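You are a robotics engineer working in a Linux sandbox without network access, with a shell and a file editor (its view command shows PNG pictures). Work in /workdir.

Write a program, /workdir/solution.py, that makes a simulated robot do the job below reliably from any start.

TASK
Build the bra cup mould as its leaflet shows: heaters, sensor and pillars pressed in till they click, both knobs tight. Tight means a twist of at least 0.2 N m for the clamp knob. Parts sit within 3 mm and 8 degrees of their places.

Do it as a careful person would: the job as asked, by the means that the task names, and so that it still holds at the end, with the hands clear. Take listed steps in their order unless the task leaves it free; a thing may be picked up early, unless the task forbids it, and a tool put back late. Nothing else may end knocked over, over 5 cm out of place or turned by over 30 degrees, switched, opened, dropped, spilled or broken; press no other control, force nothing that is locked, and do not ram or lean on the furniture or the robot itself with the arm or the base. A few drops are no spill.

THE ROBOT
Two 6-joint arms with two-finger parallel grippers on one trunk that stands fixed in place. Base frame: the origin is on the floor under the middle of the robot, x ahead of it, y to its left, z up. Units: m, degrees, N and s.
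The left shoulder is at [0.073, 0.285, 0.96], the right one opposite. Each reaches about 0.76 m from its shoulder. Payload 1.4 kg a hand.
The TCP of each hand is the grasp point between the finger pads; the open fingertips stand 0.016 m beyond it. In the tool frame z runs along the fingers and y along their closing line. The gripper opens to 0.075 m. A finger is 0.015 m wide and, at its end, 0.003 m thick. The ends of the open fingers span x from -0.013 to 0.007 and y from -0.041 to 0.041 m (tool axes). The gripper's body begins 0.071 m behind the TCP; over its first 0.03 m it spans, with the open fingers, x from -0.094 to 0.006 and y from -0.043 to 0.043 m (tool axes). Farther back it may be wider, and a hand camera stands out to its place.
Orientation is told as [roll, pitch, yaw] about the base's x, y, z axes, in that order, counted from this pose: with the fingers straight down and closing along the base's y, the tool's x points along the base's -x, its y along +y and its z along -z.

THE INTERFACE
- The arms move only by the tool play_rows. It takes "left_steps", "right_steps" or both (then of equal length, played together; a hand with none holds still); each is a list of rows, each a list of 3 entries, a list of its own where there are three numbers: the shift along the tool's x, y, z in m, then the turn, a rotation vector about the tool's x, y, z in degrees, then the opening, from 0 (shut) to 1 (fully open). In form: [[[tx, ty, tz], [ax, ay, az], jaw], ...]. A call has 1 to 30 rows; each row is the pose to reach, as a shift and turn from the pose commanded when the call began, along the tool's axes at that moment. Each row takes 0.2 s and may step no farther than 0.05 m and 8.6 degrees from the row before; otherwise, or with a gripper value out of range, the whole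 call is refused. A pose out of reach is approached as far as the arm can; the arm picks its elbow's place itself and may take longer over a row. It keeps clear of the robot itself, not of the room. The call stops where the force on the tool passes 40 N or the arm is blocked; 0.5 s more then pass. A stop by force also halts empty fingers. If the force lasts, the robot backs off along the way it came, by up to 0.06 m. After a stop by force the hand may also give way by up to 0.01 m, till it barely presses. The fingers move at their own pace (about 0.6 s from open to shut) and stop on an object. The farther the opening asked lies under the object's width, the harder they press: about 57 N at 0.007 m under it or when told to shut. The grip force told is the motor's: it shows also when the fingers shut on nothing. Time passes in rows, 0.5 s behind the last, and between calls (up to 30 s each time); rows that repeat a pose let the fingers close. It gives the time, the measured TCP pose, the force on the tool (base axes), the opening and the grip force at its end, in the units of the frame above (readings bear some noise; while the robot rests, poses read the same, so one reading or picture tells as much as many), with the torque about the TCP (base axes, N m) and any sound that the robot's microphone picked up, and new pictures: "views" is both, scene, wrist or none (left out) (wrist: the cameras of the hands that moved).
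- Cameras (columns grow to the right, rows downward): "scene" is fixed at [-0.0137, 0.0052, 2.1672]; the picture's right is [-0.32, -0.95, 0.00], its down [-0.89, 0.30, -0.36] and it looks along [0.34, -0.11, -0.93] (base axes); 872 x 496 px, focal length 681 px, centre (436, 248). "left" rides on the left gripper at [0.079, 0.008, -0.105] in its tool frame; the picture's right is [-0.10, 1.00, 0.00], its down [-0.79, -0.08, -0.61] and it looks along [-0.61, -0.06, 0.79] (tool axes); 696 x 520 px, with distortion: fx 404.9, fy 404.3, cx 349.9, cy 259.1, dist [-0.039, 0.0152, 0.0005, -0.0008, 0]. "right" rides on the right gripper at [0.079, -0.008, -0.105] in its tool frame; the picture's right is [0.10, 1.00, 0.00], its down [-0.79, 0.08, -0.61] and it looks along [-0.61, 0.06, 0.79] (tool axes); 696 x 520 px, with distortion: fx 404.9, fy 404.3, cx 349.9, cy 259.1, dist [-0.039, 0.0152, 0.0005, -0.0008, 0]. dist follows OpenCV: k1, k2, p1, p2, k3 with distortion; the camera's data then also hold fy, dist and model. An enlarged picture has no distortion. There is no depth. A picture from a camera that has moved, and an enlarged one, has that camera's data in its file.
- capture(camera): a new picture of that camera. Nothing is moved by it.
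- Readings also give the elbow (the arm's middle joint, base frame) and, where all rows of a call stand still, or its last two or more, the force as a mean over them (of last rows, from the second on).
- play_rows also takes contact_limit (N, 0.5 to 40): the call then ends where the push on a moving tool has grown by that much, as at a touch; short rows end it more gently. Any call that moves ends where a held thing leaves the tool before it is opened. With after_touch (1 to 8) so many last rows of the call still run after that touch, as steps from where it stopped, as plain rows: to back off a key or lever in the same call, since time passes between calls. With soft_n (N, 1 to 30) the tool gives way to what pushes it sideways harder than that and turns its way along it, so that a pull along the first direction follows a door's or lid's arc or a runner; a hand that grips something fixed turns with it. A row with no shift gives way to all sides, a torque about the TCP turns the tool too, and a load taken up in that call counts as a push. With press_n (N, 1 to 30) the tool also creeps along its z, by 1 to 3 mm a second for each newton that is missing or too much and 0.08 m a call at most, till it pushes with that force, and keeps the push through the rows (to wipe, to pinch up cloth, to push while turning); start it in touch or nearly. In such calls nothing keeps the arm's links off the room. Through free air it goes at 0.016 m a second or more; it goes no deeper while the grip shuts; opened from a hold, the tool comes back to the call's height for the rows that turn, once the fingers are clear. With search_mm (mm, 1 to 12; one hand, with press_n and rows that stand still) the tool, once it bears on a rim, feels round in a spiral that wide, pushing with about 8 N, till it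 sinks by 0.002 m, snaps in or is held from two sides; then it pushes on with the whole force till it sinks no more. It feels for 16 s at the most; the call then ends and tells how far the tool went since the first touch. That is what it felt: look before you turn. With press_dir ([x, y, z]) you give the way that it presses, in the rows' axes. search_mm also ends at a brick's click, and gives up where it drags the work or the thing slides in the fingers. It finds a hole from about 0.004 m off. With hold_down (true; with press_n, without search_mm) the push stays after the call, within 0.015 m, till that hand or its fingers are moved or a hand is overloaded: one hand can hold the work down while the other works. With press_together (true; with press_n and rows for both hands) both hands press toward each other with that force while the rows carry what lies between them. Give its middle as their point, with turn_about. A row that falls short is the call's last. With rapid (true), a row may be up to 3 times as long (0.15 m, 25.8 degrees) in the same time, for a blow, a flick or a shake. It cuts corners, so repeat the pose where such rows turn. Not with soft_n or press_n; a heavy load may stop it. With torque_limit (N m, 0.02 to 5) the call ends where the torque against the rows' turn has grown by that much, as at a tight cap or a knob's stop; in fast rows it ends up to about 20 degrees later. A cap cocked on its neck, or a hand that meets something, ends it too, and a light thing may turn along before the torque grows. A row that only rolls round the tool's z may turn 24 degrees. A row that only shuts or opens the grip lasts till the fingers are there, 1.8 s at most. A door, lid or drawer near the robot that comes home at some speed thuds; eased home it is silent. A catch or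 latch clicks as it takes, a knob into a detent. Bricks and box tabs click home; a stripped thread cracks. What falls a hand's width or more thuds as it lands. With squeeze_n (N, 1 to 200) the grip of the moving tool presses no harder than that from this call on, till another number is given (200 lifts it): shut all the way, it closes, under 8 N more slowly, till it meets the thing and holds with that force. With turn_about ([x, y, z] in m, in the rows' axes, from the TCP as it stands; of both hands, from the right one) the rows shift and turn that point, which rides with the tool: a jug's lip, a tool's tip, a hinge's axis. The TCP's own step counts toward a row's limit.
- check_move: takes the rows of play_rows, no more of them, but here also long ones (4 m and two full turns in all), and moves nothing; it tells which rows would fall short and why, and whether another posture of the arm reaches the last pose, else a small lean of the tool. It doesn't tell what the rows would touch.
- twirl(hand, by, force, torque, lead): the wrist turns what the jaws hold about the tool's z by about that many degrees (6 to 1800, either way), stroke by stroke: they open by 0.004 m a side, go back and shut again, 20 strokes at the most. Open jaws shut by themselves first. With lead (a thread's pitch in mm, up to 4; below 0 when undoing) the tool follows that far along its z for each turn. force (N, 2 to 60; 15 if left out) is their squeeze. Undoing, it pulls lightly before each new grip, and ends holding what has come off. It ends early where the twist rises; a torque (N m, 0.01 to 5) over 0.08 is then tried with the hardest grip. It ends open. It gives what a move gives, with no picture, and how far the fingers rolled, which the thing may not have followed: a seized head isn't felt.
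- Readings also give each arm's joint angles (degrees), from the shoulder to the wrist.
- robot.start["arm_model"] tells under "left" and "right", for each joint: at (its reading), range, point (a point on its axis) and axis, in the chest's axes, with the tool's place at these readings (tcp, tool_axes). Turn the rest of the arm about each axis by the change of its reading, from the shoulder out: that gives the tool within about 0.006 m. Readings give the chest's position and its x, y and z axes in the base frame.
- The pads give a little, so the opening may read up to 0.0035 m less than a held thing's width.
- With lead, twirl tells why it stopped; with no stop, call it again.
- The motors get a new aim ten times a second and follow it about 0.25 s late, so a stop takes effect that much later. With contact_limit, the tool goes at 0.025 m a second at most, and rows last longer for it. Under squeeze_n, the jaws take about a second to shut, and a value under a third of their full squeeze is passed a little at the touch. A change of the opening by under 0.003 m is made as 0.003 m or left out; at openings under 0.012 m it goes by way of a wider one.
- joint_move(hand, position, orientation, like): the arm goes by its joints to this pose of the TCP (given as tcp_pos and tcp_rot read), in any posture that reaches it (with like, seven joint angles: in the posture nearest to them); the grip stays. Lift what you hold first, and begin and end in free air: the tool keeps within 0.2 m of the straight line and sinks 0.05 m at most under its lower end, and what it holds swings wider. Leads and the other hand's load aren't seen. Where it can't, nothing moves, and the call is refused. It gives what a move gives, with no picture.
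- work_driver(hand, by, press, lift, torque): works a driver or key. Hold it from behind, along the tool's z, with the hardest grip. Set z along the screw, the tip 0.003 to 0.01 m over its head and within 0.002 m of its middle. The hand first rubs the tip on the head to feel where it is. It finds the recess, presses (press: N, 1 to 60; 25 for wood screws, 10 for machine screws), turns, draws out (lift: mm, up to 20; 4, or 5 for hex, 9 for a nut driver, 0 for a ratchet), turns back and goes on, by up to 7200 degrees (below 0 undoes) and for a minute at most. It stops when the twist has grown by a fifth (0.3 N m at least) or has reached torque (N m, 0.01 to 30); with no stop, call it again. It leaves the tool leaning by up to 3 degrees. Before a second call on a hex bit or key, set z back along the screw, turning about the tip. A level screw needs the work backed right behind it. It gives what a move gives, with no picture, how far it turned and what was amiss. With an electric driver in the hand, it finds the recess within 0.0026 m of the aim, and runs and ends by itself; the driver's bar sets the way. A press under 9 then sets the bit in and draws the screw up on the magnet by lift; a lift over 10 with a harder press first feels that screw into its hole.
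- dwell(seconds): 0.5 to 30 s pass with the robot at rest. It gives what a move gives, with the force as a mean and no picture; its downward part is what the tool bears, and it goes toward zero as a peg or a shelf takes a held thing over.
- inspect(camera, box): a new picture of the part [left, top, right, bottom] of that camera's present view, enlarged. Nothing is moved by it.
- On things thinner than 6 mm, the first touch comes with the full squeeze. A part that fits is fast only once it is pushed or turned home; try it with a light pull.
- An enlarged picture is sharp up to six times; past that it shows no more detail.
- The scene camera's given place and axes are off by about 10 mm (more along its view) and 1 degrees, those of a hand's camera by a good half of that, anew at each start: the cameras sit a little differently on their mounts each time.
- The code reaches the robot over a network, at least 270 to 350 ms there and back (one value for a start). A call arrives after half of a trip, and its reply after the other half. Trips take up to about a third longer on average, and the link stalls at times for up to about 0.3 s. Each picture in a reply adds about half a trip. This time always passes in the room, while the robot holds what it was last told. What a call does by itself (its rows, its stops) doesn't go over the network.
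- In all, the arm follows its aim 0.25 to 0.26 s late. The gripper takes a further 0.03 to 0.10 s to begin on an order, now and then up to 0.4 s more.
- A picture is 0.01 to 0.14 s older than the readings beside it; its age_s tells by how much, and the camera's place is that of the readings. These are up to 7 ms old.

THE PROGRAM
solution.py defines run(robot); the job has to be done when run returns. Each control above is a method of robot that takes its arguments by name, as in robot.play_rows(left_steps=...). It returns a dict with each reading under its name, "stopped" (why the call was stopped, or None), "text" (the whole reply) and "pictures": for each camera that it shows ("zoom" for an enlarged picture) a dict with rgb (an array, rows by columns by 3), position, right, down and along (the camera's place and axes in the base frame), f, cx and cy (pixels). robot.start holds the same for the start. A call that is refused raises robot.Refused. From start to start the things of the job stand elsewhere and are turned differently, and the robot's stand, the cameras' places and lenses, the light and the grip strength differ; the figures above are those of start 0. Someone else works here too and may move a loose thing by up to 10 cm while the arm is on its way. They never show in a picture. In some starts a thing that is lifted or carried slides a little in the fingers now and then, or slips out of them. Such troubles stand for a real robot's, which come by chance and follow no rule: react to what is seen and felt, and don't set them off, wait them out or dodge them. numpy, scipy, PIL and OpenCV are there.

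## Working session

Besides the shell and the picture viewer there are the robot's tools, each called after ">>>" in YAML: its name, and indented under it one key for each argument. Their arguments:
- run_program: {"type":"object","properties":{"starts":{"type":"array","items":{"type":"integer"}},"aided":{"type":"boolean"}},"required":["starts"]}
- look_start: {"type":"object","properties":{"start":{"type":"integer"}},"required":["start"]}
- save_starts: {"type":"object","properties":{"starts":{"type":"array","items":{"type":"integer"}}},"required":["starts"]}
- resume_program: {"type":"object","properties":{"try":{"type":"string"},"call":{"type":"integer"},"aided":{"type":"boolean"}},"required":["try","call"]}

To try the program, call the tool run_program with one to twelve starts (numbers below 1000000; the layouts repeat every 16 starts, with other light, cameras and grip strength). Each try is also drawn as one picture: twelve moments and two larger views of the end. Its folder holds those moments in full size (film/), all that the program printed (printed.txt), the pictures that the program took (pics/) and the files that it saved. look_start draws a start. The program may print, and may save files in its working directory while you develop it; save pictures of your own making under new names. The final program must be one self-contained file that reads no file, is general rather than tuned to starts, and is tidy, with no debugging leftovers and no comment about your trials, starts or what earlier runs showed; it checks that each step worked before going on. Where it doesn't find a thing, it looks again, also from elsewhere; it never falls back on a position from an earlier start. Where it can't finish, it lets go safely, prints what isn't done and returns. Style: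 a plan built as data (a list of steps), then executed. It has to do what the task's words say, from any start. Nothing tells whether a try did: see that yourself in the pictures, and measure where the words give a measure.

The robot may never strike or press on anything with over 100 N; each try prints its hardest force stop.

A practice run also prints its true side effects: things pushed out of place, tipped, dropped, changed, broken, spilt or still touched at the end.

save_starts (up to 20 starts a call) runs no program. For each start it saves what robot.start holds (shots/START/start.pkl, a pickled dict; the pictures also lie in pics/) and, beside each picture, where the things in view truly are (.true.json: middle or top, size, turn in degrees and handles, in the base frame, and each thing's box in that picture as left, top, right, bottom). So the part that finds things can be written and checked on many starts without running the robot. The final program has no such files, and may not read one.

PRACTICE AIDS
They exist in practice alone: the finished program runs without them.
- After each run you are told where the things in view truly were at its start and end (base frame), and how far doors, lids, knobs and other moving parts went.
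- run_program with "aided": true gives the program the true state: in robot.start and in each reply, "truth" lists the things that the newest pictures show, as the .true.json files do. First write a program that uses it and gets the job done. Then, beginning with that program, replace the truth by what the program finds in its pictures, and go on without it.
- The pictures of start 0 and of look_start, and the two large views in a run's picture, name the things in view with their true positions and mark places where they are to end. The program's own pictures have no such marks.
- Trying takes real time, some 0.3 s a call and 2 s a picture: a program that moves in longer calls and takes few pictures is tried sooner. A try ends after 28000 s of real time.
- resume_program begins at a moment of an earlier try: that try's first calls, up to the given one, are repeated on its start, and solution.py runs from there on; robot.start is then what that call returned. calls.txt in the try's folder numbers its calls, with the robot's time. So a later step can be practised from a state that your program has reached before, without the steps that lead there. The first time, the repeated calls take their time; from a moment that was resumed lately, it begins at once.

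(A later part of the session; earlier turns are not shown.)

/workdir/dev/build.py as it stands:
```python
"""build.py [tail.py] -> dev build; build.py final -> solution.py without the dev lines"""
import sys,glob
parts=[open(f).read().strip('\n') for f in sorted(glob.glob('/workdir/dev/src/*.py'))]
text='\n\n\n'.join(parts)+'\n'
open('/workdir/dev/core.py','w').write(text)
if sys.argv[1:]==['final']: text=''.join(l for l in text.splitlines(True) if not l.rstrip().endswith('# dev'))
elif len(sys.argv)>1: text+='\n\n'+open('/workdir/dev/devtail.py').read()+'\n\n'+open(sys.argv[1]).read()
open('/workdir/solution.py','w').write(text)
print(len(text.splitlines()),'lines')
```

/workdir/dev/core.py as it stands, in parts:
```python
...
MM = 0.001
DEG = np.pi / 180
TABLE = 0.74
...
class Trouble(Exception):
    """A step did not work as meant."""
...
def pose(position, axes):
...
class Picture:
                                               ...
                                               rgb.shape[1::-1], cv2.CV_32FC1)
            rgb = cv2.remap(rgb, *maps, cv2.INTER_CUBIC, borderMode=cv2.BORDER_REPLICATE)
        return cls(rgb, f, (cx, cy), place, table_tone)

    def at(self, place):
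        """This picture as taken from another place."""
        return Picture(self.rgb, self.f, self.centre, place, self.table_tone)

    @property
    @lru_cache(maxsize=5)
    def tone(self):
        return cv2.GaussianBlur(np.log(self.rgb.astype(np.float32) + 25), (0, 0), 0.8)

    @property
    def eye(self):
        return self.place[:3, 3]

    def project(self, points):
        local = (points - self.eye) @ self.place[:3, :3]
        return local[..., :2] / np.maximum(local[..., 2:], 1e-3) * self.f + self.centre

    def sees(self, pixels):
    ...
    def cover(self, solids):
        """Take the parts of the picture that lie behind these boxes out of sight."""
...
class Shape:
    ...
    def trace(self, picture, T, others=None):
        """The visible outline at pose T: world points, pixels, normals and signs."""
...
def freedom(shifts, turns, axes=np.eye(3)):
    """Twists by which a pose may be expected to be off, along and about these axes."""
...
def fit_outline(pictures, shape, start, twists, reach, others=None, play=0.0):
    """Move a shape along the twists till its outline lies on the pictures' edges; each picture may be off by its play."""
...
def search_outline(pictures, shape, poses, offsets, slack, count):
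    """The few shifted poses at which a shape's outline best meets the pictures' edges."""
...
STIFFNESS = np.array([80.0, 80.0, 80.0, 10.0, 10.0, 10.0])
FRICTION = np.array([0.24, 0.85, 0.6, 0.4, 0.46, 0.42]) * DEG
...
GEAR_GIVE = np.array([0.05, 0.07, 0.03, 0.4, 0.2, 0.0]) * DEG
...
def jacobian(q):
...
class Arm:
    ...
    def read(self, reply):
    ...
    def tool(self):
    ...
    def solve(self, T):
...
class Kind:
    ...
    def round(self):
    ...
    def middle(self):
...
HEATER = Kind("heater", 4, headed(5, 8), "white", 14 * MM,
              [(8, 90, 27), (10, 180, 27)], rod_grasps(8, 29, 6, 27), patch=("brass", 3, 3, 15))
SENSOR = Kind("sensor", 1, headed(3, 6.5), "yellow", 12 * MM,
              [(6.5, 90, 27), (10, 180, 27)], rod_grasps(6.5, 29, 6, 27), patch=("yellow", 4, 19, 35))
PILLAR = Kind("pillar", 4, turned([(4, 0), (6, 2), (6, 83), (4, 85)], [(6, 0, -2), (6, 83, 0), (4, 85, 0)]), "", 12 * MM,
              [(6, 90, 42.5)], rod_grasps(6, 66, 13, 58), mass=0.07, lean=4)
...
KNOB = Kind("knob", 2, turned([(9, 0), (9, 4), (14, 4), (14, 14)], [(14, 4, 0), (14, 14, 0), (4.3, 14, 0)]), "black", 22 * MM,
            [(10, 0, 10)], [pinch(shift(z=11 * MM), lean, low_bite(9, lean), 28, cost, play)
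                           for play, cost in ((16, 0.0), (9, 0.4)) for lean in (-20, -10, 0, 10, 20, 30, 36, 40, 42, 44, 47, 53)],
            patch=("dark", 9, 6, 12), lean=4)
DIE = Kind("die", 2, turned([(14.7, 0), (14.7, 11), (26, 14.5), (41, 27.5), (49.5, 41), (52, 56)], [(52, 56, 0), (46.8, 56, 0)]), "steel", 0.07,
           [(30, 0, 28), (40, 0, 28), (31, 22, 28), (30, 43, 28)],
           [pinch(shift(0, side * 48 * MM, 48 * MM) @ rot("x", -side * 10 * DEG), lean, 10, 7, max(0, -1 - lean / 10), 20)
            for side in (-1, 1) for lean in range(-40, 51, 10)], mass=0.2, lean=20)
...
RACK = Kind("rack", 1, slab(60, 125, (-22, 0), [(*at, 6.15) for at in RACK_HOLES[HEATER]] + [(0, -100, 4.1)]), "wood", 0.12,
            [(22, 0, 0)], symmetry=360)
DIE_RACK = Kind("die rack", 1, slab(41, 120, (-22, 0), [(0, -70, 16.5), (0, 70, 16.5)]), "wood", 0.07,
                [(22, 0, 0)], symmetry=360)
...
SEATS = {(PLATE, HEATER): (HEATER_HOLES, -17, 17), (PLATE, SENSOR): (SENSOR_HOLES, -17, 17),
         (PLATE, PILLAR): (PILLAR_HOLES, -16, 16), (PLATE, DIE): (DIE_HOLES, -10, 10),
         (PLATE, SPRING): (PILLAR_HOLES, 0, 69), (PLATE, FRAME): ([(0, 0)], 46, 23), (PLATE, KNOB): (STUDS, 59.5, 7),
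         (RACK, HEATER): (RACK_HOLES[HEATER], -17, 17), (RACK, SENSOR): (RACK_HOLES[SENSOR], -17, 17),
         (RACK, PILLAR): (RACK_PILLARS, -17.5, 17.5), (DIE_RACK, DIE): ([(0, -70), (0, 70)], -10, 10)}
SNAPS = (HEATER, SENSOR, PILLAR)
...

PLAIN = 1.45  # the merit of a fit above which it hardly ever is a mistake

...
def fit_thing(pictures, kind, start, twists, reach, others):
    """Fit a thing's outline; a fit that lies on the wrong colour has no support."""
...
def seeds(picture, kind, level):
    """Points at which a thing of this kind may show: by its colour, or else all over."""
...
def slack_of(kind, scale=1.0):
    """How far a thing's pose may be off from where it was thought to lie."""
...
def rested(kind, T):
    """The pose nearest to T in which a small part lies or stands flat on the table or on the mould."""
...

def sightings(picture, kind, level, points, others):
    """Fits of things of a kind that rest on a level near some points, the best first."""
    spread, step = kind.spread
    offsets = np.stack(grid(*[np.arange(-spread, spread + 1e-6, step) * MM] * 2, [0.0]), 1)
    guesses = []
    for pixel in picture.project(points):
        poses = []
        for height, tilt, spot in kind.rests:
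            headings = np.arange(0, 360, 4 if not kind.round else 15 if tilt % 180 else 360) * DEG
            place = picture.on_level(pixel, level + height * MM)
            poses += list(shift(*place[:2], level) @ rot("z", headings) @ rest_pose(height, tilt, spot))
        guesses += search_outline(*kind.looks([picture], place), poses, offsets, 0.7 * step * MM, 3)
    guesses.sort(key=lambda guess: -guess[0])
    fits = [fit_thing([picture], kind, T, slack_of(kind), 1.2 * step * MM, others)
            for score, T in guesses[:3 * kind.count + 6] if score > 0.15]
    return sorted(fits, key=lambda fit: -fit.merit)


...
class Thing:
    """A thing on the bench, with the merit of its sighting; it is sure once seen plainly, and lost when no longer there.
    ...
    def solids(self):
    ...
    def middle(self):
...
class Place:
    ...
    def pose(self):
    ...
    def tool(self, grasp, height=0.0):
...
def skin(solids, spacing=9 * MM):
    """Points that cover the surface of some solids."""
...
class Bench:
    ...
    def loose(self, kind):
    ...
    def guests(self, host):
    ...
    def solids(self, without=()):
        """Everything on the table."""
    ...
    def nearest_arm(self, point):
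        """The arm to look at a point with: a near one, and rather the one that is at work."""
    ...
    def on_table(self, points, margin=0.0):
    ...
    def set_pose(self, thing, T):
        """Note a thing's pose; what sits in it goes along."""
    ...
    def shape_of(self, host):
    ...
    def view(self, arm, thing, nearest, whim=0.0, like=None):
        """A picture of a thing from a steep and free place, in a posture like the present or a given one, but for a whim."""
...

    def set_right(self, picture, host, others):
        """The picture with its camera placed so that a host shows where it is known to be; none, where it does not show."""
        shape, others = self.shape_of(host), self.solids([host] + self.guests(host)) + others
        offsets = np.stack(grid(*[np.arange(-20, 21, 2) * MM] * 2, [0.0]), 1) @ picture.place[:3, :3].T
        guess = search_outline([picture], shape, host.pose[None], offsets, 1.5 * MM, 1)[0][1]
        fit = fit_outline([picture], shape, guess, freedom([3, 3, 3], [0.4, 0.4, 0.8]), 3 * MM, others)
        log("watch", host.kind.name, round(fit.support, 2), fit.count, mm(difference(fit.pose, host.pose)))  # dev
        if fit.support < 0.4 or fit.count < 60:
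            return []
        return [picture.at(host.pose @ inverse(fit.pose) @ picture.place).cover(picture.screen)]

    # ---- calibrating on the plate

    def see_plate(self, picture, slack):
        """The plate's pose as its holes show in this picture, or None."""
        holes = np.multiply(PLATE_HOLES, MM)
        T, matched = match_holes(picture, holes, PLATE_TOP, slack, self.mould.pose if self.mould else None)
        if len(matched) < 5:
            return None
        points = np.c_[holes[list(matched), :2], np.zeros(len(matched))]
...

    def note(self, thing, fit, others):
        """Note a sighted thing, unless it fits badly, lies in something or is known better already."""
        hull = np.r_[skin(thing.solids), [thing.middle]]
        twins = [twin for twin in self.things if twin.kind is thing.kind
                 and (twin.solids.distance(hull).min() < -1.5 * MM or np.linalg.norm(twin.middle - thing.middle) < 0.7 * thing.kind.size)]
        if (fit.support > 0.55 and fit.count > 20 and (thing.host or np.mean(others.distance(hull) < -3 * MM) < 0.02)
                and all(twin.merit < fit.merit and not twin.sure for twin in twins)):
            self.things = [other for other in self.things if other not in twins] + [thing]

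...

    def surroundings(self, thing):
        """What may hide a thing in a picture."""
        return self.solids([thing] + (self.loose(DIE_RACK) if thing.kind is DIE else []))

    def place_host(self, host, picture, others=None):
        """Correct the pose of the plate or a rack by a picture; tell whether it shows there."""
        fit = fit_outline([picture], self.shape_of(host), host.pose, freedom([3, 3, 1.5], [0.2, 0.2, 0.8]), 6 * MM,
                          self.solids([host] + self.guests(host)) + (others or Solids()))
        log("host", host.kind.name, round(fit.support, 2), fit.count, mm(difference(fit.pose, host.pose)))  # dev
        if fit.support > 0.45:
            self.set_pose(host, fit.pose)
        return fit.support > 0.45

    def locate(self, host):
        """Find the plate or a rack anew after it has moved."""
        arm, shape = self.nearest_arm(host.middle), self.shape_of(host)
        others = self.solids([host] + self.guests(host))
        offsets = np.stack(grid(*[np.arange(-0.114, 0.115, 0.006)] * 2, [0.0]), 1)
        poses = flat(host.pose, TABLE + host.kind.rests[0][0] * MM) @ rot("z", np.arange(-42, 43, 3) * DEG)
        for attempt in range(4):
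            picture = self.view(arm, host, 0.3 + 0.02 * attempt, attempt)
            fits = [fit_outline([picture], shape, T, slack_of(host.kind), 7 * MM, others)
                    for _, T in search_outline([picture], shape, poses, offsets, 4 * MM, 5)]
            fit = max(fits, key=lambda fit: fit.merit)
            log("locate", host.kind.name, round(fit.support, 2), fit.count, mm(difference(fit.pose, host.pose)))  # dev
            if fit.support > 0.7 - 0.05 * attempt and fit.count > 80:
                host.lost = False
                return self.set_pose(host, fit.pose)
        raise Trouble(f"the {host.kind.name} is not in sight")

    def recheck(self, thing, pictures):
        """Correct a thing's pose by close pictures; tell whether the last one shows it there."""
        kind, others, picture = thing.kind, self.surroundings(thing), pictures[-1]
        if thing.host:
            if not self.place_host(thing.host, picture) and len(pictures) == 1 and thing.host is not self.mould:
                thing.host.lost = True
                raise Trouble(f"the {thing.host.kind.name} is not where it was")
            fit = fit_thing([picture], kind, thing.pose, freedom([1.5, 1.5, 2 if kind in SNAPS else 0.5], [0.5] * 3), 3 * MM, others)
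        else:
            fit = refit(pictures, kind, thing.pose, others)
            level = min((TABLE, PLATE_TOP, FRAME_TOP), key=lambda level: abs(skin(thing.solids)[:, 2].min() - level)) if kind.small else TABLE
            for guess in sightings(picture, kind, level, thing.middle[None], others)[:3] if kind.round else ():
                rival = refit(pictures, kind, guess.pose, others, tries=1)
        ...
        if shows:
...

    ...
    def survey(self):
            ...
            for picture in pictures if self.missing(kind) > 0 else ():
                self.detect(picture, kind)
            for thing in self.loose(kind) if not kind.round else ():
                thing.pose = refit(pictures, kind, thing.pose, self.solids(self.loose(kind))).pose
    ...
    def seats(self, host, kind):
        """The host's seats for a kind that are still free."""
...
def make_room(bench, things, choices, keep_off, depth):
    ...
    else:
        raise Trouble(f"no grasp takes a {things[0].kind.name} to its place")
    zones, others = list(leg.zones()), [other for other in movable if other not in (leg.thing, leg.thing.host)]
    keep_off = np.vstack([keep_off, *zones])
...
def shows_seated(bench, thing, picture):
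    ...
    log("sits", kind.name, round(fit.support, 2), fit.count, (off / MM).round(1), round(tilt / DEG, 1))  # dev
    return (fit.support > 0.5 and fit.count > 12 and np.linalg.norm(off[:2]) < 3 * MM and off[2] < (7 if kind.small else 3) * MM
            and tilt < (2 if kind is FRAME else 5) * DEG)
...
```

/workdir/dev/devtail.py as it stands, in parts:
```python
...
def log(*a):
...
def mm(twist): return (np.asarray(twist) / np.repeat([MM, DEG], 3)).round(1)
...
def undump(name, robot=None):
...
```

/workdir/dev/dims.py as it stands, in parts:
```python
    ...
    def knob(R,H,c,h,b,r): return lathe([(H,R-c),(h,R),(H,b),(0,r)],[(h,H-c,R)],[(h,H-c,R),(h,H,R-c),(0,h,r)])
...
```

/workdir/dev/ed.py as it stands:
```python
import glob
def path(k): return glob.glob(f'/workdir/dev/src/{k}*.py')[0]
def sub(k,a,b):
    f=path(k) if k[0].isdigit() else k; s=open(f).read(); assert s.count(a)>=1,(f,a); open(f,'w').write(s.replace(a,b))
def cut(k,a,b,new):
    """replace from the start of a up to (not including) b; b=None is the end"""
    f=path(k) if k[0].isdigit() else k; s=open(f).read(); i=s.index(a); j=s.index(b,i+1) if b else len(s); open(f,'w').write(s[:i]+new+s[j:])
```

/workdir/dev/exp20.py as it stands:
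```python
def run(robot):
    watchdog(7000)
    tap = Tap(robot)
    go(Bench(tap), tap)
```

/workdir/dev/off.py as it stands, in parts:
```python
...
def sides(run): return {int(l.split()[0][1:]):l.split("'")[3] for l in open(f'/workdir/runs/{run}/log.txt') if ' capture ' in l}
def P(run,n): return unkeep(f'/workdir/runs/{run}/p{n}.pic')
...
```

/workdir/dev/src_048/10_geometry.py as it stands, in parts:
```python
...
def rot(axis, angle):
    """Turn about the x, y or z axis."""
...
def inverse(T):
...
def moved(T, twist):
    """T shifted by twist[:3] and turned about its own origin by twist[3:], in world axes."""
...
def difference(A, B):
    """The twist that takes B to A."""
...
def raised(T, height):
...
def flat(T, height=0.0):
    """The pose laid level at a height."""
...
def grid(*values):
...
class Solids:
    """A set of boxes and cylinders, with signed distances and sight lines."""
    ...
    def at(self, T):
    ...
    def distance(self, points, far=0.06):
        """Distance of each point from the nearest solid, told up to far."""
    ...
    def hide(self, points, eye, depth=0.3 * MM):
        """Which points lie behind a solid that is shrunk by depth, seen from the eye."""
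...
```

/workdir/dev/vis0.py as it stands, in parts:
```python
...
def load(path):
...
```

```bash
cd /workdir; grep -B1 "^press " runs/048_start25/log.txt runs/048_start27/log.txt runs/048_start30/log.txt runs/048_start20/log.txt -h | grep -A1 "blocked.*|\|#.*blocked" | grep -v "^--" | cut -c1-210 | head -50
```

```text
   #235 t772.7 play_rows r n15 p[0.6515, -0.1241, 0.7845] F[-1.6, -0.3, 3.6] w0.0145 g52.6 stopped in row 11 (right hand): the arm was blocked; the commanded pose is now the measured one
press 24  stopped in row 11 (right hand): the arm was blocked; the commanded pose is now the measured one [-0.2 -1.7 -6.3]
   #236 t775.5 play_rows r n16 p[0.6504, -0.1221, 0.7818] F[-5.3, -2.1, 2.2] w0.0145 g52.8 heard: snap | stopped in row 10 (right hand): the arm was blocked; the commanded pose is now the measured one
press 28 snap stopped in row 10 (right hand): the arm was blocked; the commanded pose is now the measured one [-1.4  0.7 -9.2]
   #430 t1227.2 play_rows r n15 p[0.6398, -0.0635, 0.8098] F[-4.7, -1.9, 4.1] w0.0111 g53.1 stopped in row 9 (right hand): the arm was blocked; the commanded pose is now the measured one
press 28  stopped in row 9 (right hand): the arm was blocked; the commanded pose is now the measured one [-0.5 -1.5 -3.7]
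   #440 t1246.7 play_rows r n15 p[0.6503, -0.0703, 0.8443] F[-3.6, -1.3, -0.3] w0.0 g40.3 stopped in row 10 (right hand): the arm was blocked (hand on something outside); the commanded pose is now the measured 
press 24  stopped in row 10 (right hand): the arm was blocked (hand on something outside); the commanded pose is now the measured one [ 2.9 -3.  -0.1]
   #467 t1297.1 play_rows r n15 p[0.6514, -0.0641, 0.8142] F[-2.8, -1.8, 1.3] w0.0109 g52.9 stopped in row 10 (right hand): the arm was blocked; the commanded pose is now the measured one
press 24  stopped in row 10 (right hand): the arm was blocked; the commanded pose is now the measured one [-0.7 -0.4 -1.4]
   #468 t1299.9 play_rows r n16 p[0.6511, -0.0647, 0.8127] F[-9.0, -3.7, 6.7] w0.0109 g53.3 stopped in row 10 (right hand): the arm was blocked; the commanded pose is now the measured one
press 28  stopped in row 10 (right hand): the arm was blocked; the commanded pose is now the measured one [-1.2 -0.8 -3.1]
   #478 t1317.9 play_rows r n15 p[0.6488, -0.0647, 0.8436] F[-3.4, -1.4, 0.4] w0.0 g40.5 stopped in row 10 (right hand): the arm was blocked (hand on something outside); the commanded pose is now the measured o
press 24  stopped in row 10 (right hand): the arm was blocked (hand on something outside); the commanded pose is now the measured one [ 0.5  0.9 -2.4]
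   #505 t1370.6 play_rows r n15 p[0.651, -0.0644, 0.8124] F[-6.7, -2.1, 5.7] w0.0109 g52.6 stopped in row 9 (right hand): the arm was blocked; the commanded pose is now the measured one
press 28  stopped in row 9 (right hand): the arm was blocked; the commanded pose is now the measured one [-1.8 -0.3 -2.9]
   #356 t958.2 play_rows r n15 p[0.5511, 0.1338, 0.8151] F[-6.9, -5.8, 3.3] w0.0107 g56.5 stopped in row 9 (right hand): the arm was blocked; the commanded pose is now the measured one
press 24  stopped in row 9 (right hand): the arm was blocked; the commanded pose is now the measured one [ 1.  -3.7 -2.2]
   #357 t960.8 play_rows r n17 p[0.5488, 0.1333, 0.8137] F[-9.1, -7.3, 5.8] w0.011 g56.5 stopped in row 9 (right hand): the arm was blocked; the commanded pose is now the measured one
press 28  stopped in row 9 (right hand): the arm was blocked; the commanded pose is now the measured one [-1.3 -4.3 -3.9]
   #373 t1001.4 play_rows l n15 p[0.5455, 0.1438, 0.8451] F[-0.8, 0.9, 1.3] w0.0 g43.9 heard: snap | stopped in row 9 (left hand): the arm was blocked (hand on something outside); the commanded pose is now the 
press 36 snap stopped in row 9 (left hand): the arm was blocked (hand on something outside); the commanded pose is now the measured one [-1.1  1.8 -2.9]
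   #400 t1063.6 play_rows r n15 p[0.4272, 0.1342, 0.8152] F[-1.5, 0.1, 5.9] w0.0107 g56.7 stopped in row 10 (right hand): the arm was blocked; the commanded pose is now the measured one
press 28  stopped in row 10 (right hand): the arm was blocked; the commanded pose is now the measured one [-2.8  1.1 -1.9]
   #330 t928.9 play_rows l n15 p[0.6399, 0.0255, 0.808] F[-10.7, 6.4, 7.2] w0.0147 g58.5 stopped in row 9 (left hand): the arm was blocked; the commanded pose is now the measured one
press 28  stopped in row 9 (left hand): the arm was blocked; the commanded pose is now the measured one [-4.6 -0.3 -8.5]
   #343 t957.2 play_rows l n15 p[0.6547, 0.0202, 0.8242] F[-4.9, 2.1, 4.3] w0.0 g44.9 stopped in row 9 (left hand): the arm was blocked (hand on something outside); the commanded pose is now the measured one
press 30  stopped in row 9 (left hand): the arm was blocked (hand on something outside); the commanded pose is now the measured one [ 1.5  0.4 -6.9]
   #344 t959.9 play_rows l n21 p[0.657, 0.0187, 0.82] F[-3.3, 1.2, 2.5] w0.0 g45.3 stopped in row 10 (left hand): the arm was blocked (hand on something outside); the commanded pose is now the measured one
press 36  stopped in row 10 (left hand): the arm was blocked (hand on something outside); the commanded pose is now the measured one [  4.9  -1.6 -12. ]
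   #359 t987.4 play_rows l n15 p[0.6592, 0.0156, 0.8266] F[-5.1, 2.1, 2.1] w0.0 g45.4 stopped in row 9 (left hand): the arm was blocked (hand on something outside); the commanded pose is now the measured one
press 30  stopped in row 9 (left hand): the arm was blocked (hand on something outside); the commanded pose is now the measured one [-1.9 -0.4 -4.6]
   #360 t990.3 play_rows l n21 p[0.6519, 0.0169, 0.8111] F[-7.5, 3.3, 1.2] w0.0 g45.9 heard: snap | stopped in row 11 (left hand): the arm was blocked (hand on something outside); the commanded pose is now the 
press 36 snap stopped in row 11 (left hand): the arm was blocked (hand on something outside); the commanded pose is now the measured one [ -7.6   0.7 -20.5]
   #165 t530.7 play_rows l n15 p[0.6508, 0.0388, 0.777] F[-2.4, -0.1, -0.5] w0.0144 g59.0 heard: snap | stopped in row 9 (left hand): the arm was blocked; the commanded pose is now the measured one
press 24 snap stopped in row 9 (left hand): the arm was blocked; the commanded pose is now the measured one [-0.6  1.  -7.8]
   #348 t910.6 play_rows r n15 p[0.5488, -0.0334, 0.7822] F[-2.2, -1.8, 4.6] w0.0116 g59.0 stopped in row 10 (right hand): the arm was blocked; the commanded pose is now the measured one
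press 28  stopped in row 10 (right hand): the arm was blocked; the commanded pose is now the measured one [-2.3  0.9 -1.9]
   #361 t940.0 play_rows r n15 p[0.5572, -0.0343, 0.8003] F[-3.8, -1.1, 3.5] w0.0 g41.6 stopped in row 10 (right hand): the arm was blocked (hand on something outside); the commanded pose is now the measured on
press 30  stopped in row 10 (right hand): the arm was blocked (hand on something outside); the commanded pose is now the measured one [-1.3 -0.4 -1.8]
   #362 t942.5 play_rows r n16 p[0.5591, -0.0322, 0.8023] F[-4.5, -1.7, 0.8] w0.0 g41.2 heard: snap | stopped in row 9 (right hand): the arm was blocked (hand on something outside); the commanded pose is now th
press 36 snap stopped in row 9 (right hand): the arm was blocked (hand on something outside); the commanded pose is now the measured one [0.2 2.  0.4]
   #389 t999.4 play_rows r n15 p[0.6435, 0.0838, 0.8143] F[-14.6, -9.4, 5.2] w0.0112 g59.0 heard: snap | stopped in row 9 (right hand): the arm was blocked; the commanded pose is now the measured one
press 24 snap stopped in row 9 (right hand): the arm was blocked; the commanded pose is now the measured one [ 0.   0.  -4.5]
   #433 t1084.3 play_rows r n15 p[0.5264, 0.0884, 0.8153] F[-1.9, -2.0, 2.3] w0.0108 g58.5 heard: snap | stopped in row 9 (right hand): the arm was blocked; the commanded pose is now the measured one
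press 28 snap stopped in row 9 (right hand): the arm was blocked; the commanded pose is now the measured one [-1.  -0.2 -3.4]
```

```bash
cd /workdir; cat > tmp/an8.py <<'E'
import sys; sys.path[:0]=['/workdir/dev']
from world import *
import glob
for run,ns in (('048_start25',(420,458,495)),('048_start27',(344,388)),('048_start17',(326,)),('048_start30',(318,)),('048_start18',(321,))):
    fs=sorted(int(f.split('aim')[-1][:-4]) for f in glob.glob(f'/workdir/runs/{run}/aim*.pkl'))
    for n in ns:
        n=min(fs,key=lambda k:abs(k-n)); B=undump(f'/workdir/runs/{run}/aim{n}.pkl'); arm,place=B.aim
        T=place.tool(arm.grasp,4*MM); q=arm.solve(T); J=jacobian(q); tau=J.T@np.r_[0,0,-30,0,0,0]
        w=np.linalg.solve(J.T,-np.sign(tau)*(abs(tau)>.2)*FRICTION*STIFFNESS)
        slip=GEAR_GIVE*tau
        lever=(place.pose[:3,3]-T[:3,3])
        print(run,n,arm.held.kind.name,'tilt',round(np.arccos(-T[2,2])/DEG),'q',(q/DEG).round(),'dq',(tau/STIFFNESS/DEG).round(),'friction wrench',w.round(2),'give',mm(J@slip),'lever',(lever/MM).round())
E
python3 tmp/an8.py
```

```text
048_start25 420 pillar tilt 56 q [26. 58. 73. -3. 21. 16.] dq [ 0. 13.  8. 27. -5. -0.] friction wrench [ 1.38  0.89  2.59 -0.19  0.61 -0.2 ] give [ -9.9  -4.3 -21.2  -1.5   3.2   0.1] lever [ 10.   0. -71.]
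048_start25 458 pillar tilt 50 q [23. 60. 64.  7.  5.  5.] dq [ 0. 13.  8. 26. -1. -0.] friction wrench [ 1.62  0.81  2.57 -0.28  0.6  -0.1 ] give [-10.3  -4.1 -21.   -1.3   3.2   0. ] lever [  1.   0. -74.]
048_start25 495 pillar tilt 50 q [23. 60. 64.  7.  6.  5.] dq [ 0. 13.  8. 26. -1. -0.] friction wrench [ 1.63  0.82  2.57 -0.28  0.61 -0.11] give [-10.3  -4.1 -21.2  -1.3   3.2   0. ] lever [  1.   0. -75.]
048_start27 344 pillar tilt 50 q [43. 65. 54. 12. 10.  9.] dq [ 0. 14.  9. 26. -3. -0.] friction wrench [ 1.56  1.68  2.54 -0.51  0.55 -0.15] give [ -8.1  -7.3 -22.1  -2.4   2.6   0.1] lever [  1.   1. -71.]
048_start27 387 pillar tilt 30 q [50. 57. 60. 34.  2.  4.] dq [ 0. 12.  7. 14. -0. -0.] friction wrench [ 1.12  1.34  2.73 -0.42  0.37 -0.01] give [ -5.3  -6.2 -14.1  -1.8   1.6   0. ] lever [  0.   0. -74.]
048_start17 326 pillar tilt 56 q [41. 67. 54.  4.  8.  7.] dq [ 0. 14.  9. 29. -2. -0.] friction wrench [ 1.72  1.66  2.45 -0.49  0.58 -0.14] give [ -8.7  -7.2 -24.5  -2.4   2.9   0.1] lever [ 10.   6. -71.]
048_start30 315 heater tilt 56 q [-20.  59.  76.  -8.  21.  14.] dq [ 0. 13.  8. 28. -5.  0.] friction wrench [ 1.64 -0.41  2.54  0.31  0.56 -0.2 ] give [-10.4   4.4 -21.1   1.3   3.3   0.1] lever [  7.  -7. -39.]
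048_start18 321 pillar tilt 50 q [26. 64. 54. 11. -4. -3.] dq [ 0. 14.  9. 27.  1. -0.] friction wrench [ 2.04  0.97  2.55 -0.35  0.66  0.03] give [ -9.8  -4.8 -22.5  -1.6   3.2  -0. ] lever [  2.   1. -72.]
```

```bash
cd /workdir; for s in 16 17 18 20 21 27 28; do echo "== $s"; grep "^knob\|^stroke\|^TROUBLE.*knob\|^put knob" runs/048_start$s/log.txt | awk '/^stroke/{printf "%s-%s/%s:%s%s ", $4,$5,$6,$9, ($7=="True"?"":"!"); next} /^knob/{printf "[%s>%s s%s] ", $4,$5,$2; next} /^put/{printf "\n PUT%s ", $4; next} {printf "TROUBLE "}'; echo; done
```

```text
== 16

 PUT0.3 [7.5>8.1 s0.7] 0-19/19:0.02 0-19/19:0.07 0-19/19:0.06 0-19/19:0.04 0-19/19:0.06 0-19/19:0.07 0-19/19:0.08 [4.6>4.4 s0.76] 0-19/19:0.01 0-19/19:0.03 0-19/19:0.04 0-19/19:0.01 0-19/19:0.07 0-19/19:0.03 0-19/19:0.05 [0.9>1.0 s0.63] 0-19/19:0.16 0-19/19:-0.02! TROUBLE [0.5>0.6 s0.73] 8-10/11:0.64 8-10/11:0.61 [0.5>0.5 s0.83] 
 PUT1.5 [7.5>7.7 s0.8] 0-19/19:0.05 0-19/19:0.04 0-19/19:0.05 0-19/19:0.0 0-19/19:0.06 0-19/19:0.07 0-19/19:0.03 [4.2>3.8 s0.73] 0-19/19:0.05 0-19/19:0.03 0-19/19:0.02 0-19/19:0.04 0-19/19:0.03 0-19/19:0.02 0-19/19:0.03 [0.3>-0.0 s0.72] 0-19/19:0.09 0-18/19:-0.15! 8-10/11:0.62 8-10/11:0.52 [0.0>0.2 s0.73] 
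== 17

 PUT0.9 [7.5>7.7 s0.7] 0-11/11:0.03 0-11/11:0.03 0-11/11:0.04 0-11/11:0.07 0-11/11:0.03 0-11/11:0.03 0-11/11:0.06 [5.7>5.9 s0.73] 0-11/11:0.06 0-11/11:0.02 0-11/11:0.05 0-11/11:0.03 0-11/11:0.01 0-11/11:-0.03 0-11/11:0.08 [3.9>3.9 s0.7] 0-11/11:0.05 0-11/11:0.06 0-11/11:0.08 0-11/11:0.07 0-11/11:0.05 0-11/11:0.04 0-11/11:0.09 [1.9>2.1 s0.72] 0-11/11:-0.03 0-11/11:-0.02 0-11/11:0.05 0-11/11:0.07 0-11/11:0.06 0-11/11:0.43 4-7/7:0.52 [0.3>0.4 s0.74] 4-7/7:0.56 [0.3>0.4 s0.71] 
 PUT1.4 [7.5>8.2 s0.78] 0-19/19:0.03 0-19/19:0.05 0-19/19:0.07 0-19/19:0.05 0-19/19:0.07 0-19/19:0.06 0-19/19:0.06 [4.7>4.8 s0.7] 0-19/19:0.04 0-19/19:0.05 0-19/19:0.06 0-19/19:0.02 0-19/19:0.03 0-19/19:0.0 0-19/19:0.02 [1.3>1.4 s0.74] 0-19/19:0.0 0-19/19:0.62 8-11/11:0.33 0-14/19:0.03! TROUBLE [0.3>0.7 s0.74] 8-11/11:0.41 8-11/11:0.39 0-10/19:0.03! TROUBLE [0.5>0.7 s0.69] 8-11/11:0.32 0-14/19:-0.03! TROUBLE [0.6>0.7 s0.65] 8-11/11:0.53 8-11/11:0.56 [0.6>0.5 s0.71] 
== 18

 PUT0.8 
 PUT1.5 [7.5>8.7 s0.77] 0-12/12:0.07 0-12/12:0.02 0-12/12:0.03 0-12/12:0.06 0-12/12:0.05 0-12/12:0.0 0-12/12:0.04 [6.5>6.3 s0.59] 0-12/12:0.09 0-12/12:0.1 0-12/12:0.14 0-12/12:0.05 0-12/12:0.06 0-12/12:0.06 0-12/12:0.08 [4.1>3.4 s0.65] 0-12/12:0.01 0-12/12:0.07 0-12/12:0.01 0-12/12:0.1 0-12/12:0.07 0-12/12:0.08 0-12/12:0.07 [1.2>1.5 s0.63] 0-12/12:0.03 0-12/12:0.0 0-12/12:0.06 0-12/12:0.69 4-7/7:0.38 0-11/12:0.89 4-6/7:0.76 [0.0>0.2 s0.69] 4-6/7:0.71 [0.2>0.3 s0.71] 
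 PUT-0.2 [7.5>8.0 s0.73] 0-19/19:0.02 0-19/19:0.06 0-19/19:0.0 0-19/19:0.02 0-19/19:0.09 0-19/19:0.04 0-19/19:0.06 [4.6>3.7 s0.66] 0-19/19:0.03 0-19/19:0.03 0-19/19:0.02 0-19/19:0.08 0-19/19:0.06 0-19/19:0.04 0-19/19:0.04 [0.2>0.3 s0.59] 0-19/19:0.05 0-19/19:0.38 0-11/19:-0.03! TROUBLE [0.0>0.5 s0.74] 8-11/11:0.43 8-11/11:0.44 [0.3>0.3 s0.83] 
== 20

 PUT2.0 [7.5>8.7 s0.61] 0-6/6:0.13 0-6/6:0.08 0-6/6:0.01 0-6/6:0.02 0-6/6:0.03 0-6/6:0.11 0-6/6:0.07 [7.6>7.2 s0.62] 0-6/6:0.06 0-6/6:0.04 0-6/6:0.05 0-6/6:0.0 0-6/6:0.06 0-6/6:0.05 0-6/6:0.06 [6.1>6.3 s0.66] 0-6/6:0.02 0-6/6:0.1 0-6/6:0.09 0-6/6:0.11 0-6/6:0.04 0-6/6:0.05 0-6/6:0.06 [5.2>5.2 s0.65] 0-6/6:0.07 0-6/6:0.07 0-6/6:0.12 0-6/6:0.07 0-6/6:0.07 0-6/6:0.09 0-6/6:0.07 [4.1>4.2 s0.67] 0-6/6:0.09 0-6/6:0.1 0-6/6:0.06 0-6/6:0.06 0-6/6:0.03 0-6/6:0.1 0-6/6:0.03 [3.1>3.0 s0.74] 0-6/6:0.06 0-6/6:0.06 0-6/6:0.08 0-6/6:0.04 0-6/6:0.01 0-6/6:0.03 0-6/6:0.05 [1.9>2.0 s0.58] 0-6/6:0.08 0-6/6:0.04 0-6/6:0.06 0-6/6:0.08 0-6/6:0.03 0-6/6:0.09 0-6/6:0.38 [0.9>1.1 s0.64] 0-6/6:0.59 1-4/4:0.37 0-6/6:0.29 0-6/6:0.23 0-6/6:0.32 0-6/6:0.43 1-4/4:0.9 [0.1>1.1 s0.72] 1-4/4:0.66 [1.0>1.2 s0.67] 
 PUT-0.1 [7.5>8.0 s0.68] 0-19/19:0.08 0-19/19:0.03 0-19/19:0.04 0-19/19:0.06 0-19/19:0.03 0-19/19:0.06 0-19/19:0.07 [4.5>4.7 s0.66] 0-19/19:0.06 0-19/19:0.05 0-19/19:0.05 0-19/19:0.06 0-19/19:0.03 0-19/19:0.08 0-19/19:0.07 [1.3>1.1 s0.58] 0-19/19:0.04 0-19/19:0.19 0-19/19:0.59 8-11/11:0.46 8-11/11:0.51 [0.0>0.7 s0.71] 
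== 21

 PUT-2.1 [7.5>8.0 s0.68] 0-19/19:0.06 0-19/19:0.04 0-19/19:0.04 0-19/19:0.02 0-19/19:0.01 0-19/19:0.03 0-19/19:0.05 [4.5>4.7 s0.75] 0-19/19:0.01 0-19/19:0.01 0-19/19:0.07 0-19/19:0.03 0-19/19:0.01 0-19/19:0.05 0-19/19:0.02 [1.2>1.1 s0.68] 0-19/19:0.04 0-18/19:0.67 8-11/11:0.16 0-13/19:0.03! TROUBLE [0.1>0.9 s0.63] 8-11/11:0.51 8-11/11:0.5 [0.7>0.7 s0.75] TROUBLE 
 PUT-0.4 [7.5>7.4 s0.71] 0-19/19:0.04 0-19/19:0.08 0-19/19:0.1 0-19/19:0.09 0-19/19:0.04 0-19/19:0.1 0-19/19:0.06 [3.9>4.1 s0.66] 0-19/19:0.03 0-19/19:0.05 0-19/19:0.07 0-19/19:0.04 0-19/19:0.06 0-19/19:0.05 0-19/19:0.04 [0.6>0.2 s0.6] 0-19/19:0.13 0-19/19:0.53 8-11/11:0.28 0-14/19:0.05! TROUBLE [0.0>0.4 s0.69] 8-11/11:0.26 0-19/19:0.67 8-11/11:0.63 8-11/11:0.64 [0.0>0.0 s0.73] 
== 27

 PUT2.4 [7.5>7.7 s0.66] 0-16/16:0.04 0-16/16:0.03 0-16/16:0.02 0-16/16:-0.02 0-16/16:0.05 0-16/16:0.05 0-16/16:0.06 [4.8>4.5 s0.47] 0-16/16:0.08 0-16/16:-0.02 0-16/16:0.05 0-16/16:0.02 0-16/16:0.09 0-16/16:0.09 0-16/16:0.05 [1.6>2.0 s0.74] 0-16/16:-0.02 0-16/16:-0.01 0-16/16:0.06 0-16/16:0.13 0-15/16:0.98 6-9/9:0.47 6-9/9:0.53 [0.0>0.8 s0.61] 
 PUT-0.3 [7.5>8.7 s0.68] 0-18/19:0.01! 8-11/11:0.02 0-19/19:0.06 0-1/19:-0.06! 8-11/11:0.04 0-19/19:0.04 0-19/19:0.1 [6.5>6.3 s0.58] 0-19/19:0.05 0-19/19:0.05 0-19/19:0.07 0-19/19:0.05 0-19/19:0.1 0-19/19:0.04 0-19/19:0.09 [2.8>2.8 s0.59] 0-19/19:0.04 0-19/19:0.09 0-19/19:0.05 0-19/19:0.28 0-11/19:-0.1! 8-10/11:0.46 8-10/11:0.62 [0.4>1.1 s0.53] 
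== 28
TROUBLE 
 PUT-0.9 [7.5>8.3 s0.62] 0-19/19:0.07 0-19/19:0.01 0-19/19:0.05 0-19/19:-0.01 0-19/19:0.0 0-19/19:0.0 0-19/19:0.04 [4.9>4.6 s0.46] 0-19/19:0.07 0-19/19:0.06 0-19/19:0.01 0-19/19:0.04 0-19/19:0.04 0-19/19:0.05 0-19/19:0.04 [1.1>0.7 s0.73] 0-19/19:0.06 0-19/19:0.19 0-11/19:0.06! TROUBLE [0.0>0.6 s0.69] 8-11/11:0.65 8-11/11:0.6 [0.4>0.8 s0.64] 
 PUT0.3 [7.5>8.0 s0.63] 0-19/19:0.03 0-19/19:0.04 0-19/19:0.04 0-19/19:0.04 0-19/19:0.04 0-19/19:0.01 0-19/19:0.0 [4.5>4.5 s0.66] 0-19/19:0.04 0-19/19:0.05 0-19/19:-0.02 0-19/19:0.05 0-19/19:0.09 0-19/19:0.07 0-19/19:0.03 [1.1>0.1 s0.71] 0-19/19:0.09 0-18/19:-0.13! 8-10/11:0.62 8-10/11:0.68 [0.0>0.4 s0.58] 
```

```bash
cd /workdir
cat > tmp/e1.py <<'E'
import sys; sys.path[:0]=['/workdir/dev']
from ed import *
# --- finding
sub('45','PLAIN = 1.45','PLAIN = 1.35')
sub('45','''def sightings(picture,''','''def borne_out(pictures, kind, fit, others):
    """The merit of a fit, less as far as other pictures do not bear it out."""
    fits = [fit] + [fit_thing([picture], kind, fit.pose, 0.7 * slack_of(kind), 3 * MM, others)
                    for picture in pictures if len(kind.shape.trace(picture, fit.pose, others)[0]) > 15]
    return fit.merit * np.average([f.support for f in fits], weights=[f.count for f in fits]) / fit.support


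def sightings(picture,''')
cut('60','    def note(self, thing, fit, others):','    def surroundings(','''    def note(self, thing, others):
        """Note a sighted thing, unless it lies in something or is known better already."""
        hull = np.r_[skin(thing.solids), [thing.middle]]
        twins = [twin for twin in self.things if twin.kind is thing.kind
                 and (twin.solids.distance(hull).min() < -1.5 * MM or np.linalg.norm(twin.middle - thing.middle) < 0.7 * thing.kind.size)]
        if ((thing.host or np.mean(others.distance(hull) < -3 * MM) < 0.02)
                and all(twin.merit < thing.merit and not twin.sure for twin in twins)):
            self.things = [other for other in self.things if other not in twins] + [thing]

    def detect(self, picture, kind, level=TABLE, witnesses=()):
        """Note the things of a kind that a picture shows on a level. The dark hole for a die is not taken for a knob."""
        others = self.solids(self.loose(kind) + (self.loose(DIE_RACK) if kind is DIE else self.loose(DIE) * (kind is DIE_RACK)))
        holes = [seat.pose[:2, 3] for host in [self.mould, *self.loose(DIE_RACK)] for seat in self.seats(host, DIE) if kind is KNOB]
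        points = seeds(picture, kind, level)
        points = points[self.on_table(points, -0.04) & (others.distance(points) > 2 * MM)]
        points = points[~others.hide(points, picture.eye)]
        if level > TABLE:
            points = points[others.distance(points * [1, 1, 0] + level * Z) < 2 * MM]
        for fit in sightings(picture, kind, level, points[:24] if kind.tint and kind is not DIE else points, others):
            thing = Thing(kind, rested(kind, fit.pose) if kind.small else fit.pose)
            if (fit.good and self.on_table(thing.middle[None], -0.015)[0] and (fit.colour > 0.4 or not kind.patch)
                    and all(np.linalg.norm(thing.middle[:2] - hole) > 0.025 for hole in holes)):
                thing.merit = borne_out([witness for witness in witnesses if witness is not picture], kind, fit, others)
                self.note(thing, others)

    def detect_seated(self, picture, kind):
        """Note the things of a kind that a picture shows in seats that were taken to be free."""
        for host in [host for host in self.things if (host.kind, kind) in SEATS]:
            for seat in self.seats(host, kind) if self.place_host(host, picture) else ():
                others = self.solids()
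                fit = fit_thing([picture], kind, raised(seat.pose, 1.5 * MM), freedom([1, 1, 3], [2, 2, 0.5]), 4 * MM, others)
                if fit.good and (fit.colour > 0.4 or not kind.patch or kind is HEATER):
                    self.note(Thing(kind, seat.pose, fit.merit, host, placed=host is self.mould and self.chance.random() < 0.7), others)

''')
sub('20','''    @property
    def merit(self):''','''    @property
    def good(self):
        return self.support > 0.55 and self.count > 20

    @property
    def merit(self):''')
sub('60','''                self.detect(picture, kind)
            for thing in''','''                self.detect(picture, kind, witnesses=pictures)
            for thing in''')
cut('60','    def set_right(','    # ---- calibrating','''    def fit_host(self, host, picture, others, axes=None):
        """Fit the plate or a rack where it is thought to be, or up to 2 cm from there along the first two of some axes."""
        shape, others = self.shape_of(host), self.solids([host] + self.guests(host)) + others
        if axes is None:
            return fit_outline([picture], shape, host.pose, freedom([3, 3, 1.5], [0.2, 0.2, 0.8]), 6 * MM, others)
        offsets = np.stack(grid(*[np.arange(-20, 21, 2) * MM] * 2, [0.0]), 1) @ axes.T
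        guess = search_outline([picture], shape, host.pose[None], offsets, 1.5 * MM, 1)[0][1]
        return fit_outline([picture], shape, guess, freedom([3, 3, 3], [0.4, 0.4, 0.8]), 3 * MM, others)

    def set_right(self, picture, host, others):
        """The picture with its camera placed so that a host shows where it is known to be; none, where it does not show."""
        fit = self.fit_host(host, picture, others, picture.place[:3, :3])
        log("watch", host.kind.name, round(fit.support, 2), fit.count, mm(difference(fit.pose, host.pose)))  # dev
        if fit.support < 0.4 or fit.count < 60:
            return []
        return [picture.at(host.pose @ inverse(fit.pose) @ picture.place).cover(picture.screen)]

''')
cut('60','    def place_host(','    def recheck(','''    def place_host(self, host, picture, others=None):
        """Correct the pose of the plate or a rack by a picture; tell whether it shows there."""
        fit = self.fit_host(host, picture, others or Solids())
        if not fit.good and fit.count > 100:
            rival = self.fit_host(host, picture, others or Solids(), np.eye(3))
            fit = rival if rival.good and rival.count > 100 else fit
        log("host", host.kind.name, round(fit.support, 2), fit.count, mm(difference(fit.pose, host.pose)))  # dev
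        if fit.support > 0.45:
            self.set_pose(host, fit.pose)
        return fit.support > 0.45

    def locate(self, host):
        """Find the plate or a rack anew after it has moved."""
        arm, shape = self.nearest_arm(host.middle), self.shape_of(host)
        others = self.solids([host] + self.guests(host))
        offsets = np.stack(grid(*[np.arange(-0.114, 0.115, 0.006)] * 2, [0.0]), 1)
        for attempt in range(4):
            turn = 180 if attempt and host is not self.mould else 42
            poses = flat(host.pose, TABLE + host.kind.rests[0][0] * MM) @ rot("z", np.arange(-turn, turn + 1, 3) * DEG)
            picture = self.view(arm, host, 0.3 + 0.02 * attempt, attempt)
            fits = [fit_outline([picture], shape, T, slack_of(host.kind), 7 * MM, others)
                    for _, T in search_outline([picture], shape, poses, offsets, 4 * MM, 5)]
            fit = max(fits, key=lambda fit: fit.merit)
            log("locate", host.kind.name, round(fit.support, 2), fit.count, mm(difference(fit.pose, host.pose)))  # dev
            if fit.support > 0.7 - 0.06 * attempt and fit.count > 80:
                host.lost = False
                return self.set_pose(host, fit.pose)
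        raise Trouble(f"the {host.kind.name} is not in sight")

''')
sub('82','''    else:
        raise Trouble(f"no grasp takes a''','''    else:
        things[bench.setbacks % len(things)].lost = True
        raise Trouble(f"no grasp takes a''')
sub('90','off[2] < (7 if kind.small else 3) * MM','off[2] < (13 if kind in SNAPS else 7 if kind.small else 3) * MM')
E
python3 tmp/e1.py; python3 dev/build.py dev/exp20.py; grep -n "class Solids" -A32 dev/src/10_geometry.py | head -70
```

```text
2758 lines
77:class Solids:
78-    """A set of boxes and cylinders, with signed distances and sight lines."""
79-
80-    def __init__(self, poses=(), halves=(), rounds=()):
81-        self.poses = np.reshape(poses, (-1, 4, 4))
82-        self.halves = np.reshape(halves, (-1, 3))
83-        self.rounds = np.array(rounds, bool)
84-
85-    def __add__(self, other):
86-        return Solids(np.r_[self.poses, other.poses], np.r_[self.halves, other.halves],
87-                      np.r_[self.rounds, other.rounds])
88-
89-    def at(self, T):
90-        return Solids(T @ self.poses, self.halves, self.rounds)
91-
92-    def distance(self, points, far=0.06):
93-        """Distance of each point from the nearest solid, told up to far."""
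94-        cloud = points.reshape(-1, 3)
95-        result = np.full(len(cloud), far)
96-        x, y, z = np.ascontiguousarray(cloud.T)
97-        for T, half, is_round in zip(self.poses, self.halves, self.rounds):
98-            span = np.abs(T[:3, :3]) @ half + far
99-            near = np.flatnonzero((np.abs(z - T[2, 3]) < span[2]) & (np.abs(x - T[0, 3]) < span[0])
100-                                  & (np.abs(y - T[1, 3]) < span[1]))
101-            if len(near):
102-                local = np.abs((cloud[near] - T[:3, 3]) @ T[:3, :3])
103-                if is_round:
104-                    local[:, 0], local[:, 1] = np.hypot(local[:, 0], local[:, 1]), -1.0
105-                out = local - half
106-                gap = np.linalg.norm(np.maximum(out, 0), axis=1) + np.minimum(out.max(1), 0)
107-                result[near] = np.minimum(result[near], gap)
108-        return result.reshape(points.shape[:-1])
109-
```

```bash
cd /workdir; python3 - <<'E'
import sys; sys.path[:0]=['/workdir/dev']
from ed import *
sub('82','things[bench.setbacks % len(things)].lost = True','''doubted = things[bench.setbacks % len(things)]
        doubted.lost = not doubted.host''')
E
python3 dev/build.py dev/exp20.py; cat > dev/seatev.py <<'E'
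import sys; sys.path[:0]=['/workdir/dev']
from world import *
import collections
R=collections.defaultdict(list)
for run in sys.argv[1:]:
    L=open(f'/workdir/runs/{run}/log.txt').read().split('\n'); cps=[int(l.split()[1]) for l in L if l.startswith('CHECKPOINT')]; sd=sides(run)
    for a,b in list(zip(cps[2:],cps[3:]))[:12]:
        B2=load(run,b)
        for n in [n for n in sorted(sd) if a<n<=b][::2]:
            B=load(run,a)
            try: p=P(run,n)
            except Exception: continue
            for host,host2 in zip([B.mould]+B.loose(RACK),[B2.mould]+B2.loose(RACK)):
                if not B.place_host(host,p): continue
                for kind in (HEATER,SENSOR,PILLAR):
                    free2=[s.local for s in B2.seats(host2,kind)]
                    cases=[('free',s.pose,[]) for s in B.seats(host,kind) if any(np.allclose(s.local,f) for f in free2)]
                    cases+=[('taken',t.pose,[t]) for t in B.guests(host) if t.kind is kind and (t.done or any(u.kind is kind and np.linalg.norm(u.middle-t.middle)<.015 for u in B2.guests(host2)))]
                    for tag,T,w in cases:
                        fit=fit_thing([p],kind,raised(T,1.5*MM),freedom([1,1,3],[2,2,.5]),4*MM,B.solids(w))
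                        if fit.count>20:
                            ok=fit.good and (fit.colour>.4 or not kind.patch or kind is HEATER)
                            R[host.kind.name,kind.name,tag].append((fit.support,fit.count,ok,(fit.pose-T)[2,3]/MM,run,n))
for k,v in sorted(R.items()):
    print(k,len(v),'accepted',sum(x[2] for x in v),'support',np.percentile([x[0] for x in v],[5,25,50,75,95,100]).round(2), [(x[4][9:],x[5],round(float(x[0]),2),x[1],round(float(x[3]),1)) for x in v if x[2]][:6] if k[2]=='free' else '')
E
timeout 500 python3 dev/seatev.py 048_start16 048_start17 048_start18 048_start20 048_start21 048_start25 048_start27 048_start28
```

```text
2759 lines
('plate', 'heater', 'free') 26 accepted 2 support [0.08 0.09 0.11 0.31 0.52 0.75] [('16', 253, 0.56, 65, -1.5), ('25', 218, 0.75, 87, 6.7)]
('plate', 'heater', 'taken') 143 accepted 128 support [0.38 0.73 0.86 0.94 0.99 1.  ] 
('plate', 'pillar', 'free') 78 accepted 0 support [0.   0.04 0.1  0.18 0.26 0.33] []
('plate', 'pillar', 'taken') 63 accepted 48 support [0.32 0.56 0.66 0.78 0.92 1.  ] 
('plate', 'sensor', 'free') 19 accepted 0 support [0.   0.   0.   0.   0.02 0.23] []
('plate', 'sensor', 'taken') 20 accepted 19 support [0.55 0.63 0.77 0.86 0.94 0.98] 
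('rack', 'heater', 'free') 202 accepted 6 support [0.1  0.14 0.17 0.23 0.42 0.98] [('16', 222, 0.96, 78, 2.8), ('16', 304, 0.79, 22, -2.4), ('18', 130, 0.98, 74, 1.4), ('20', 286, 0.63, 26, -2.5), ('21', 161, 0.64, 28, -1.3), ('28', 227, 0.93, 42, 4.4)]
('rack', 'pillar', 'free') 69 accepted 0 support [0.   0.02 0.06 0.13 0.33 0.42] []
('rack', 'pillar', 'taken') 127 accepted 111 support [0.49 0.61 0.68 0.75 0.87 1.  ] 
('rack', 'sensor', 'free') 44 accepted 0 support [0. 0. 0. 0. 0. 0.] []
```

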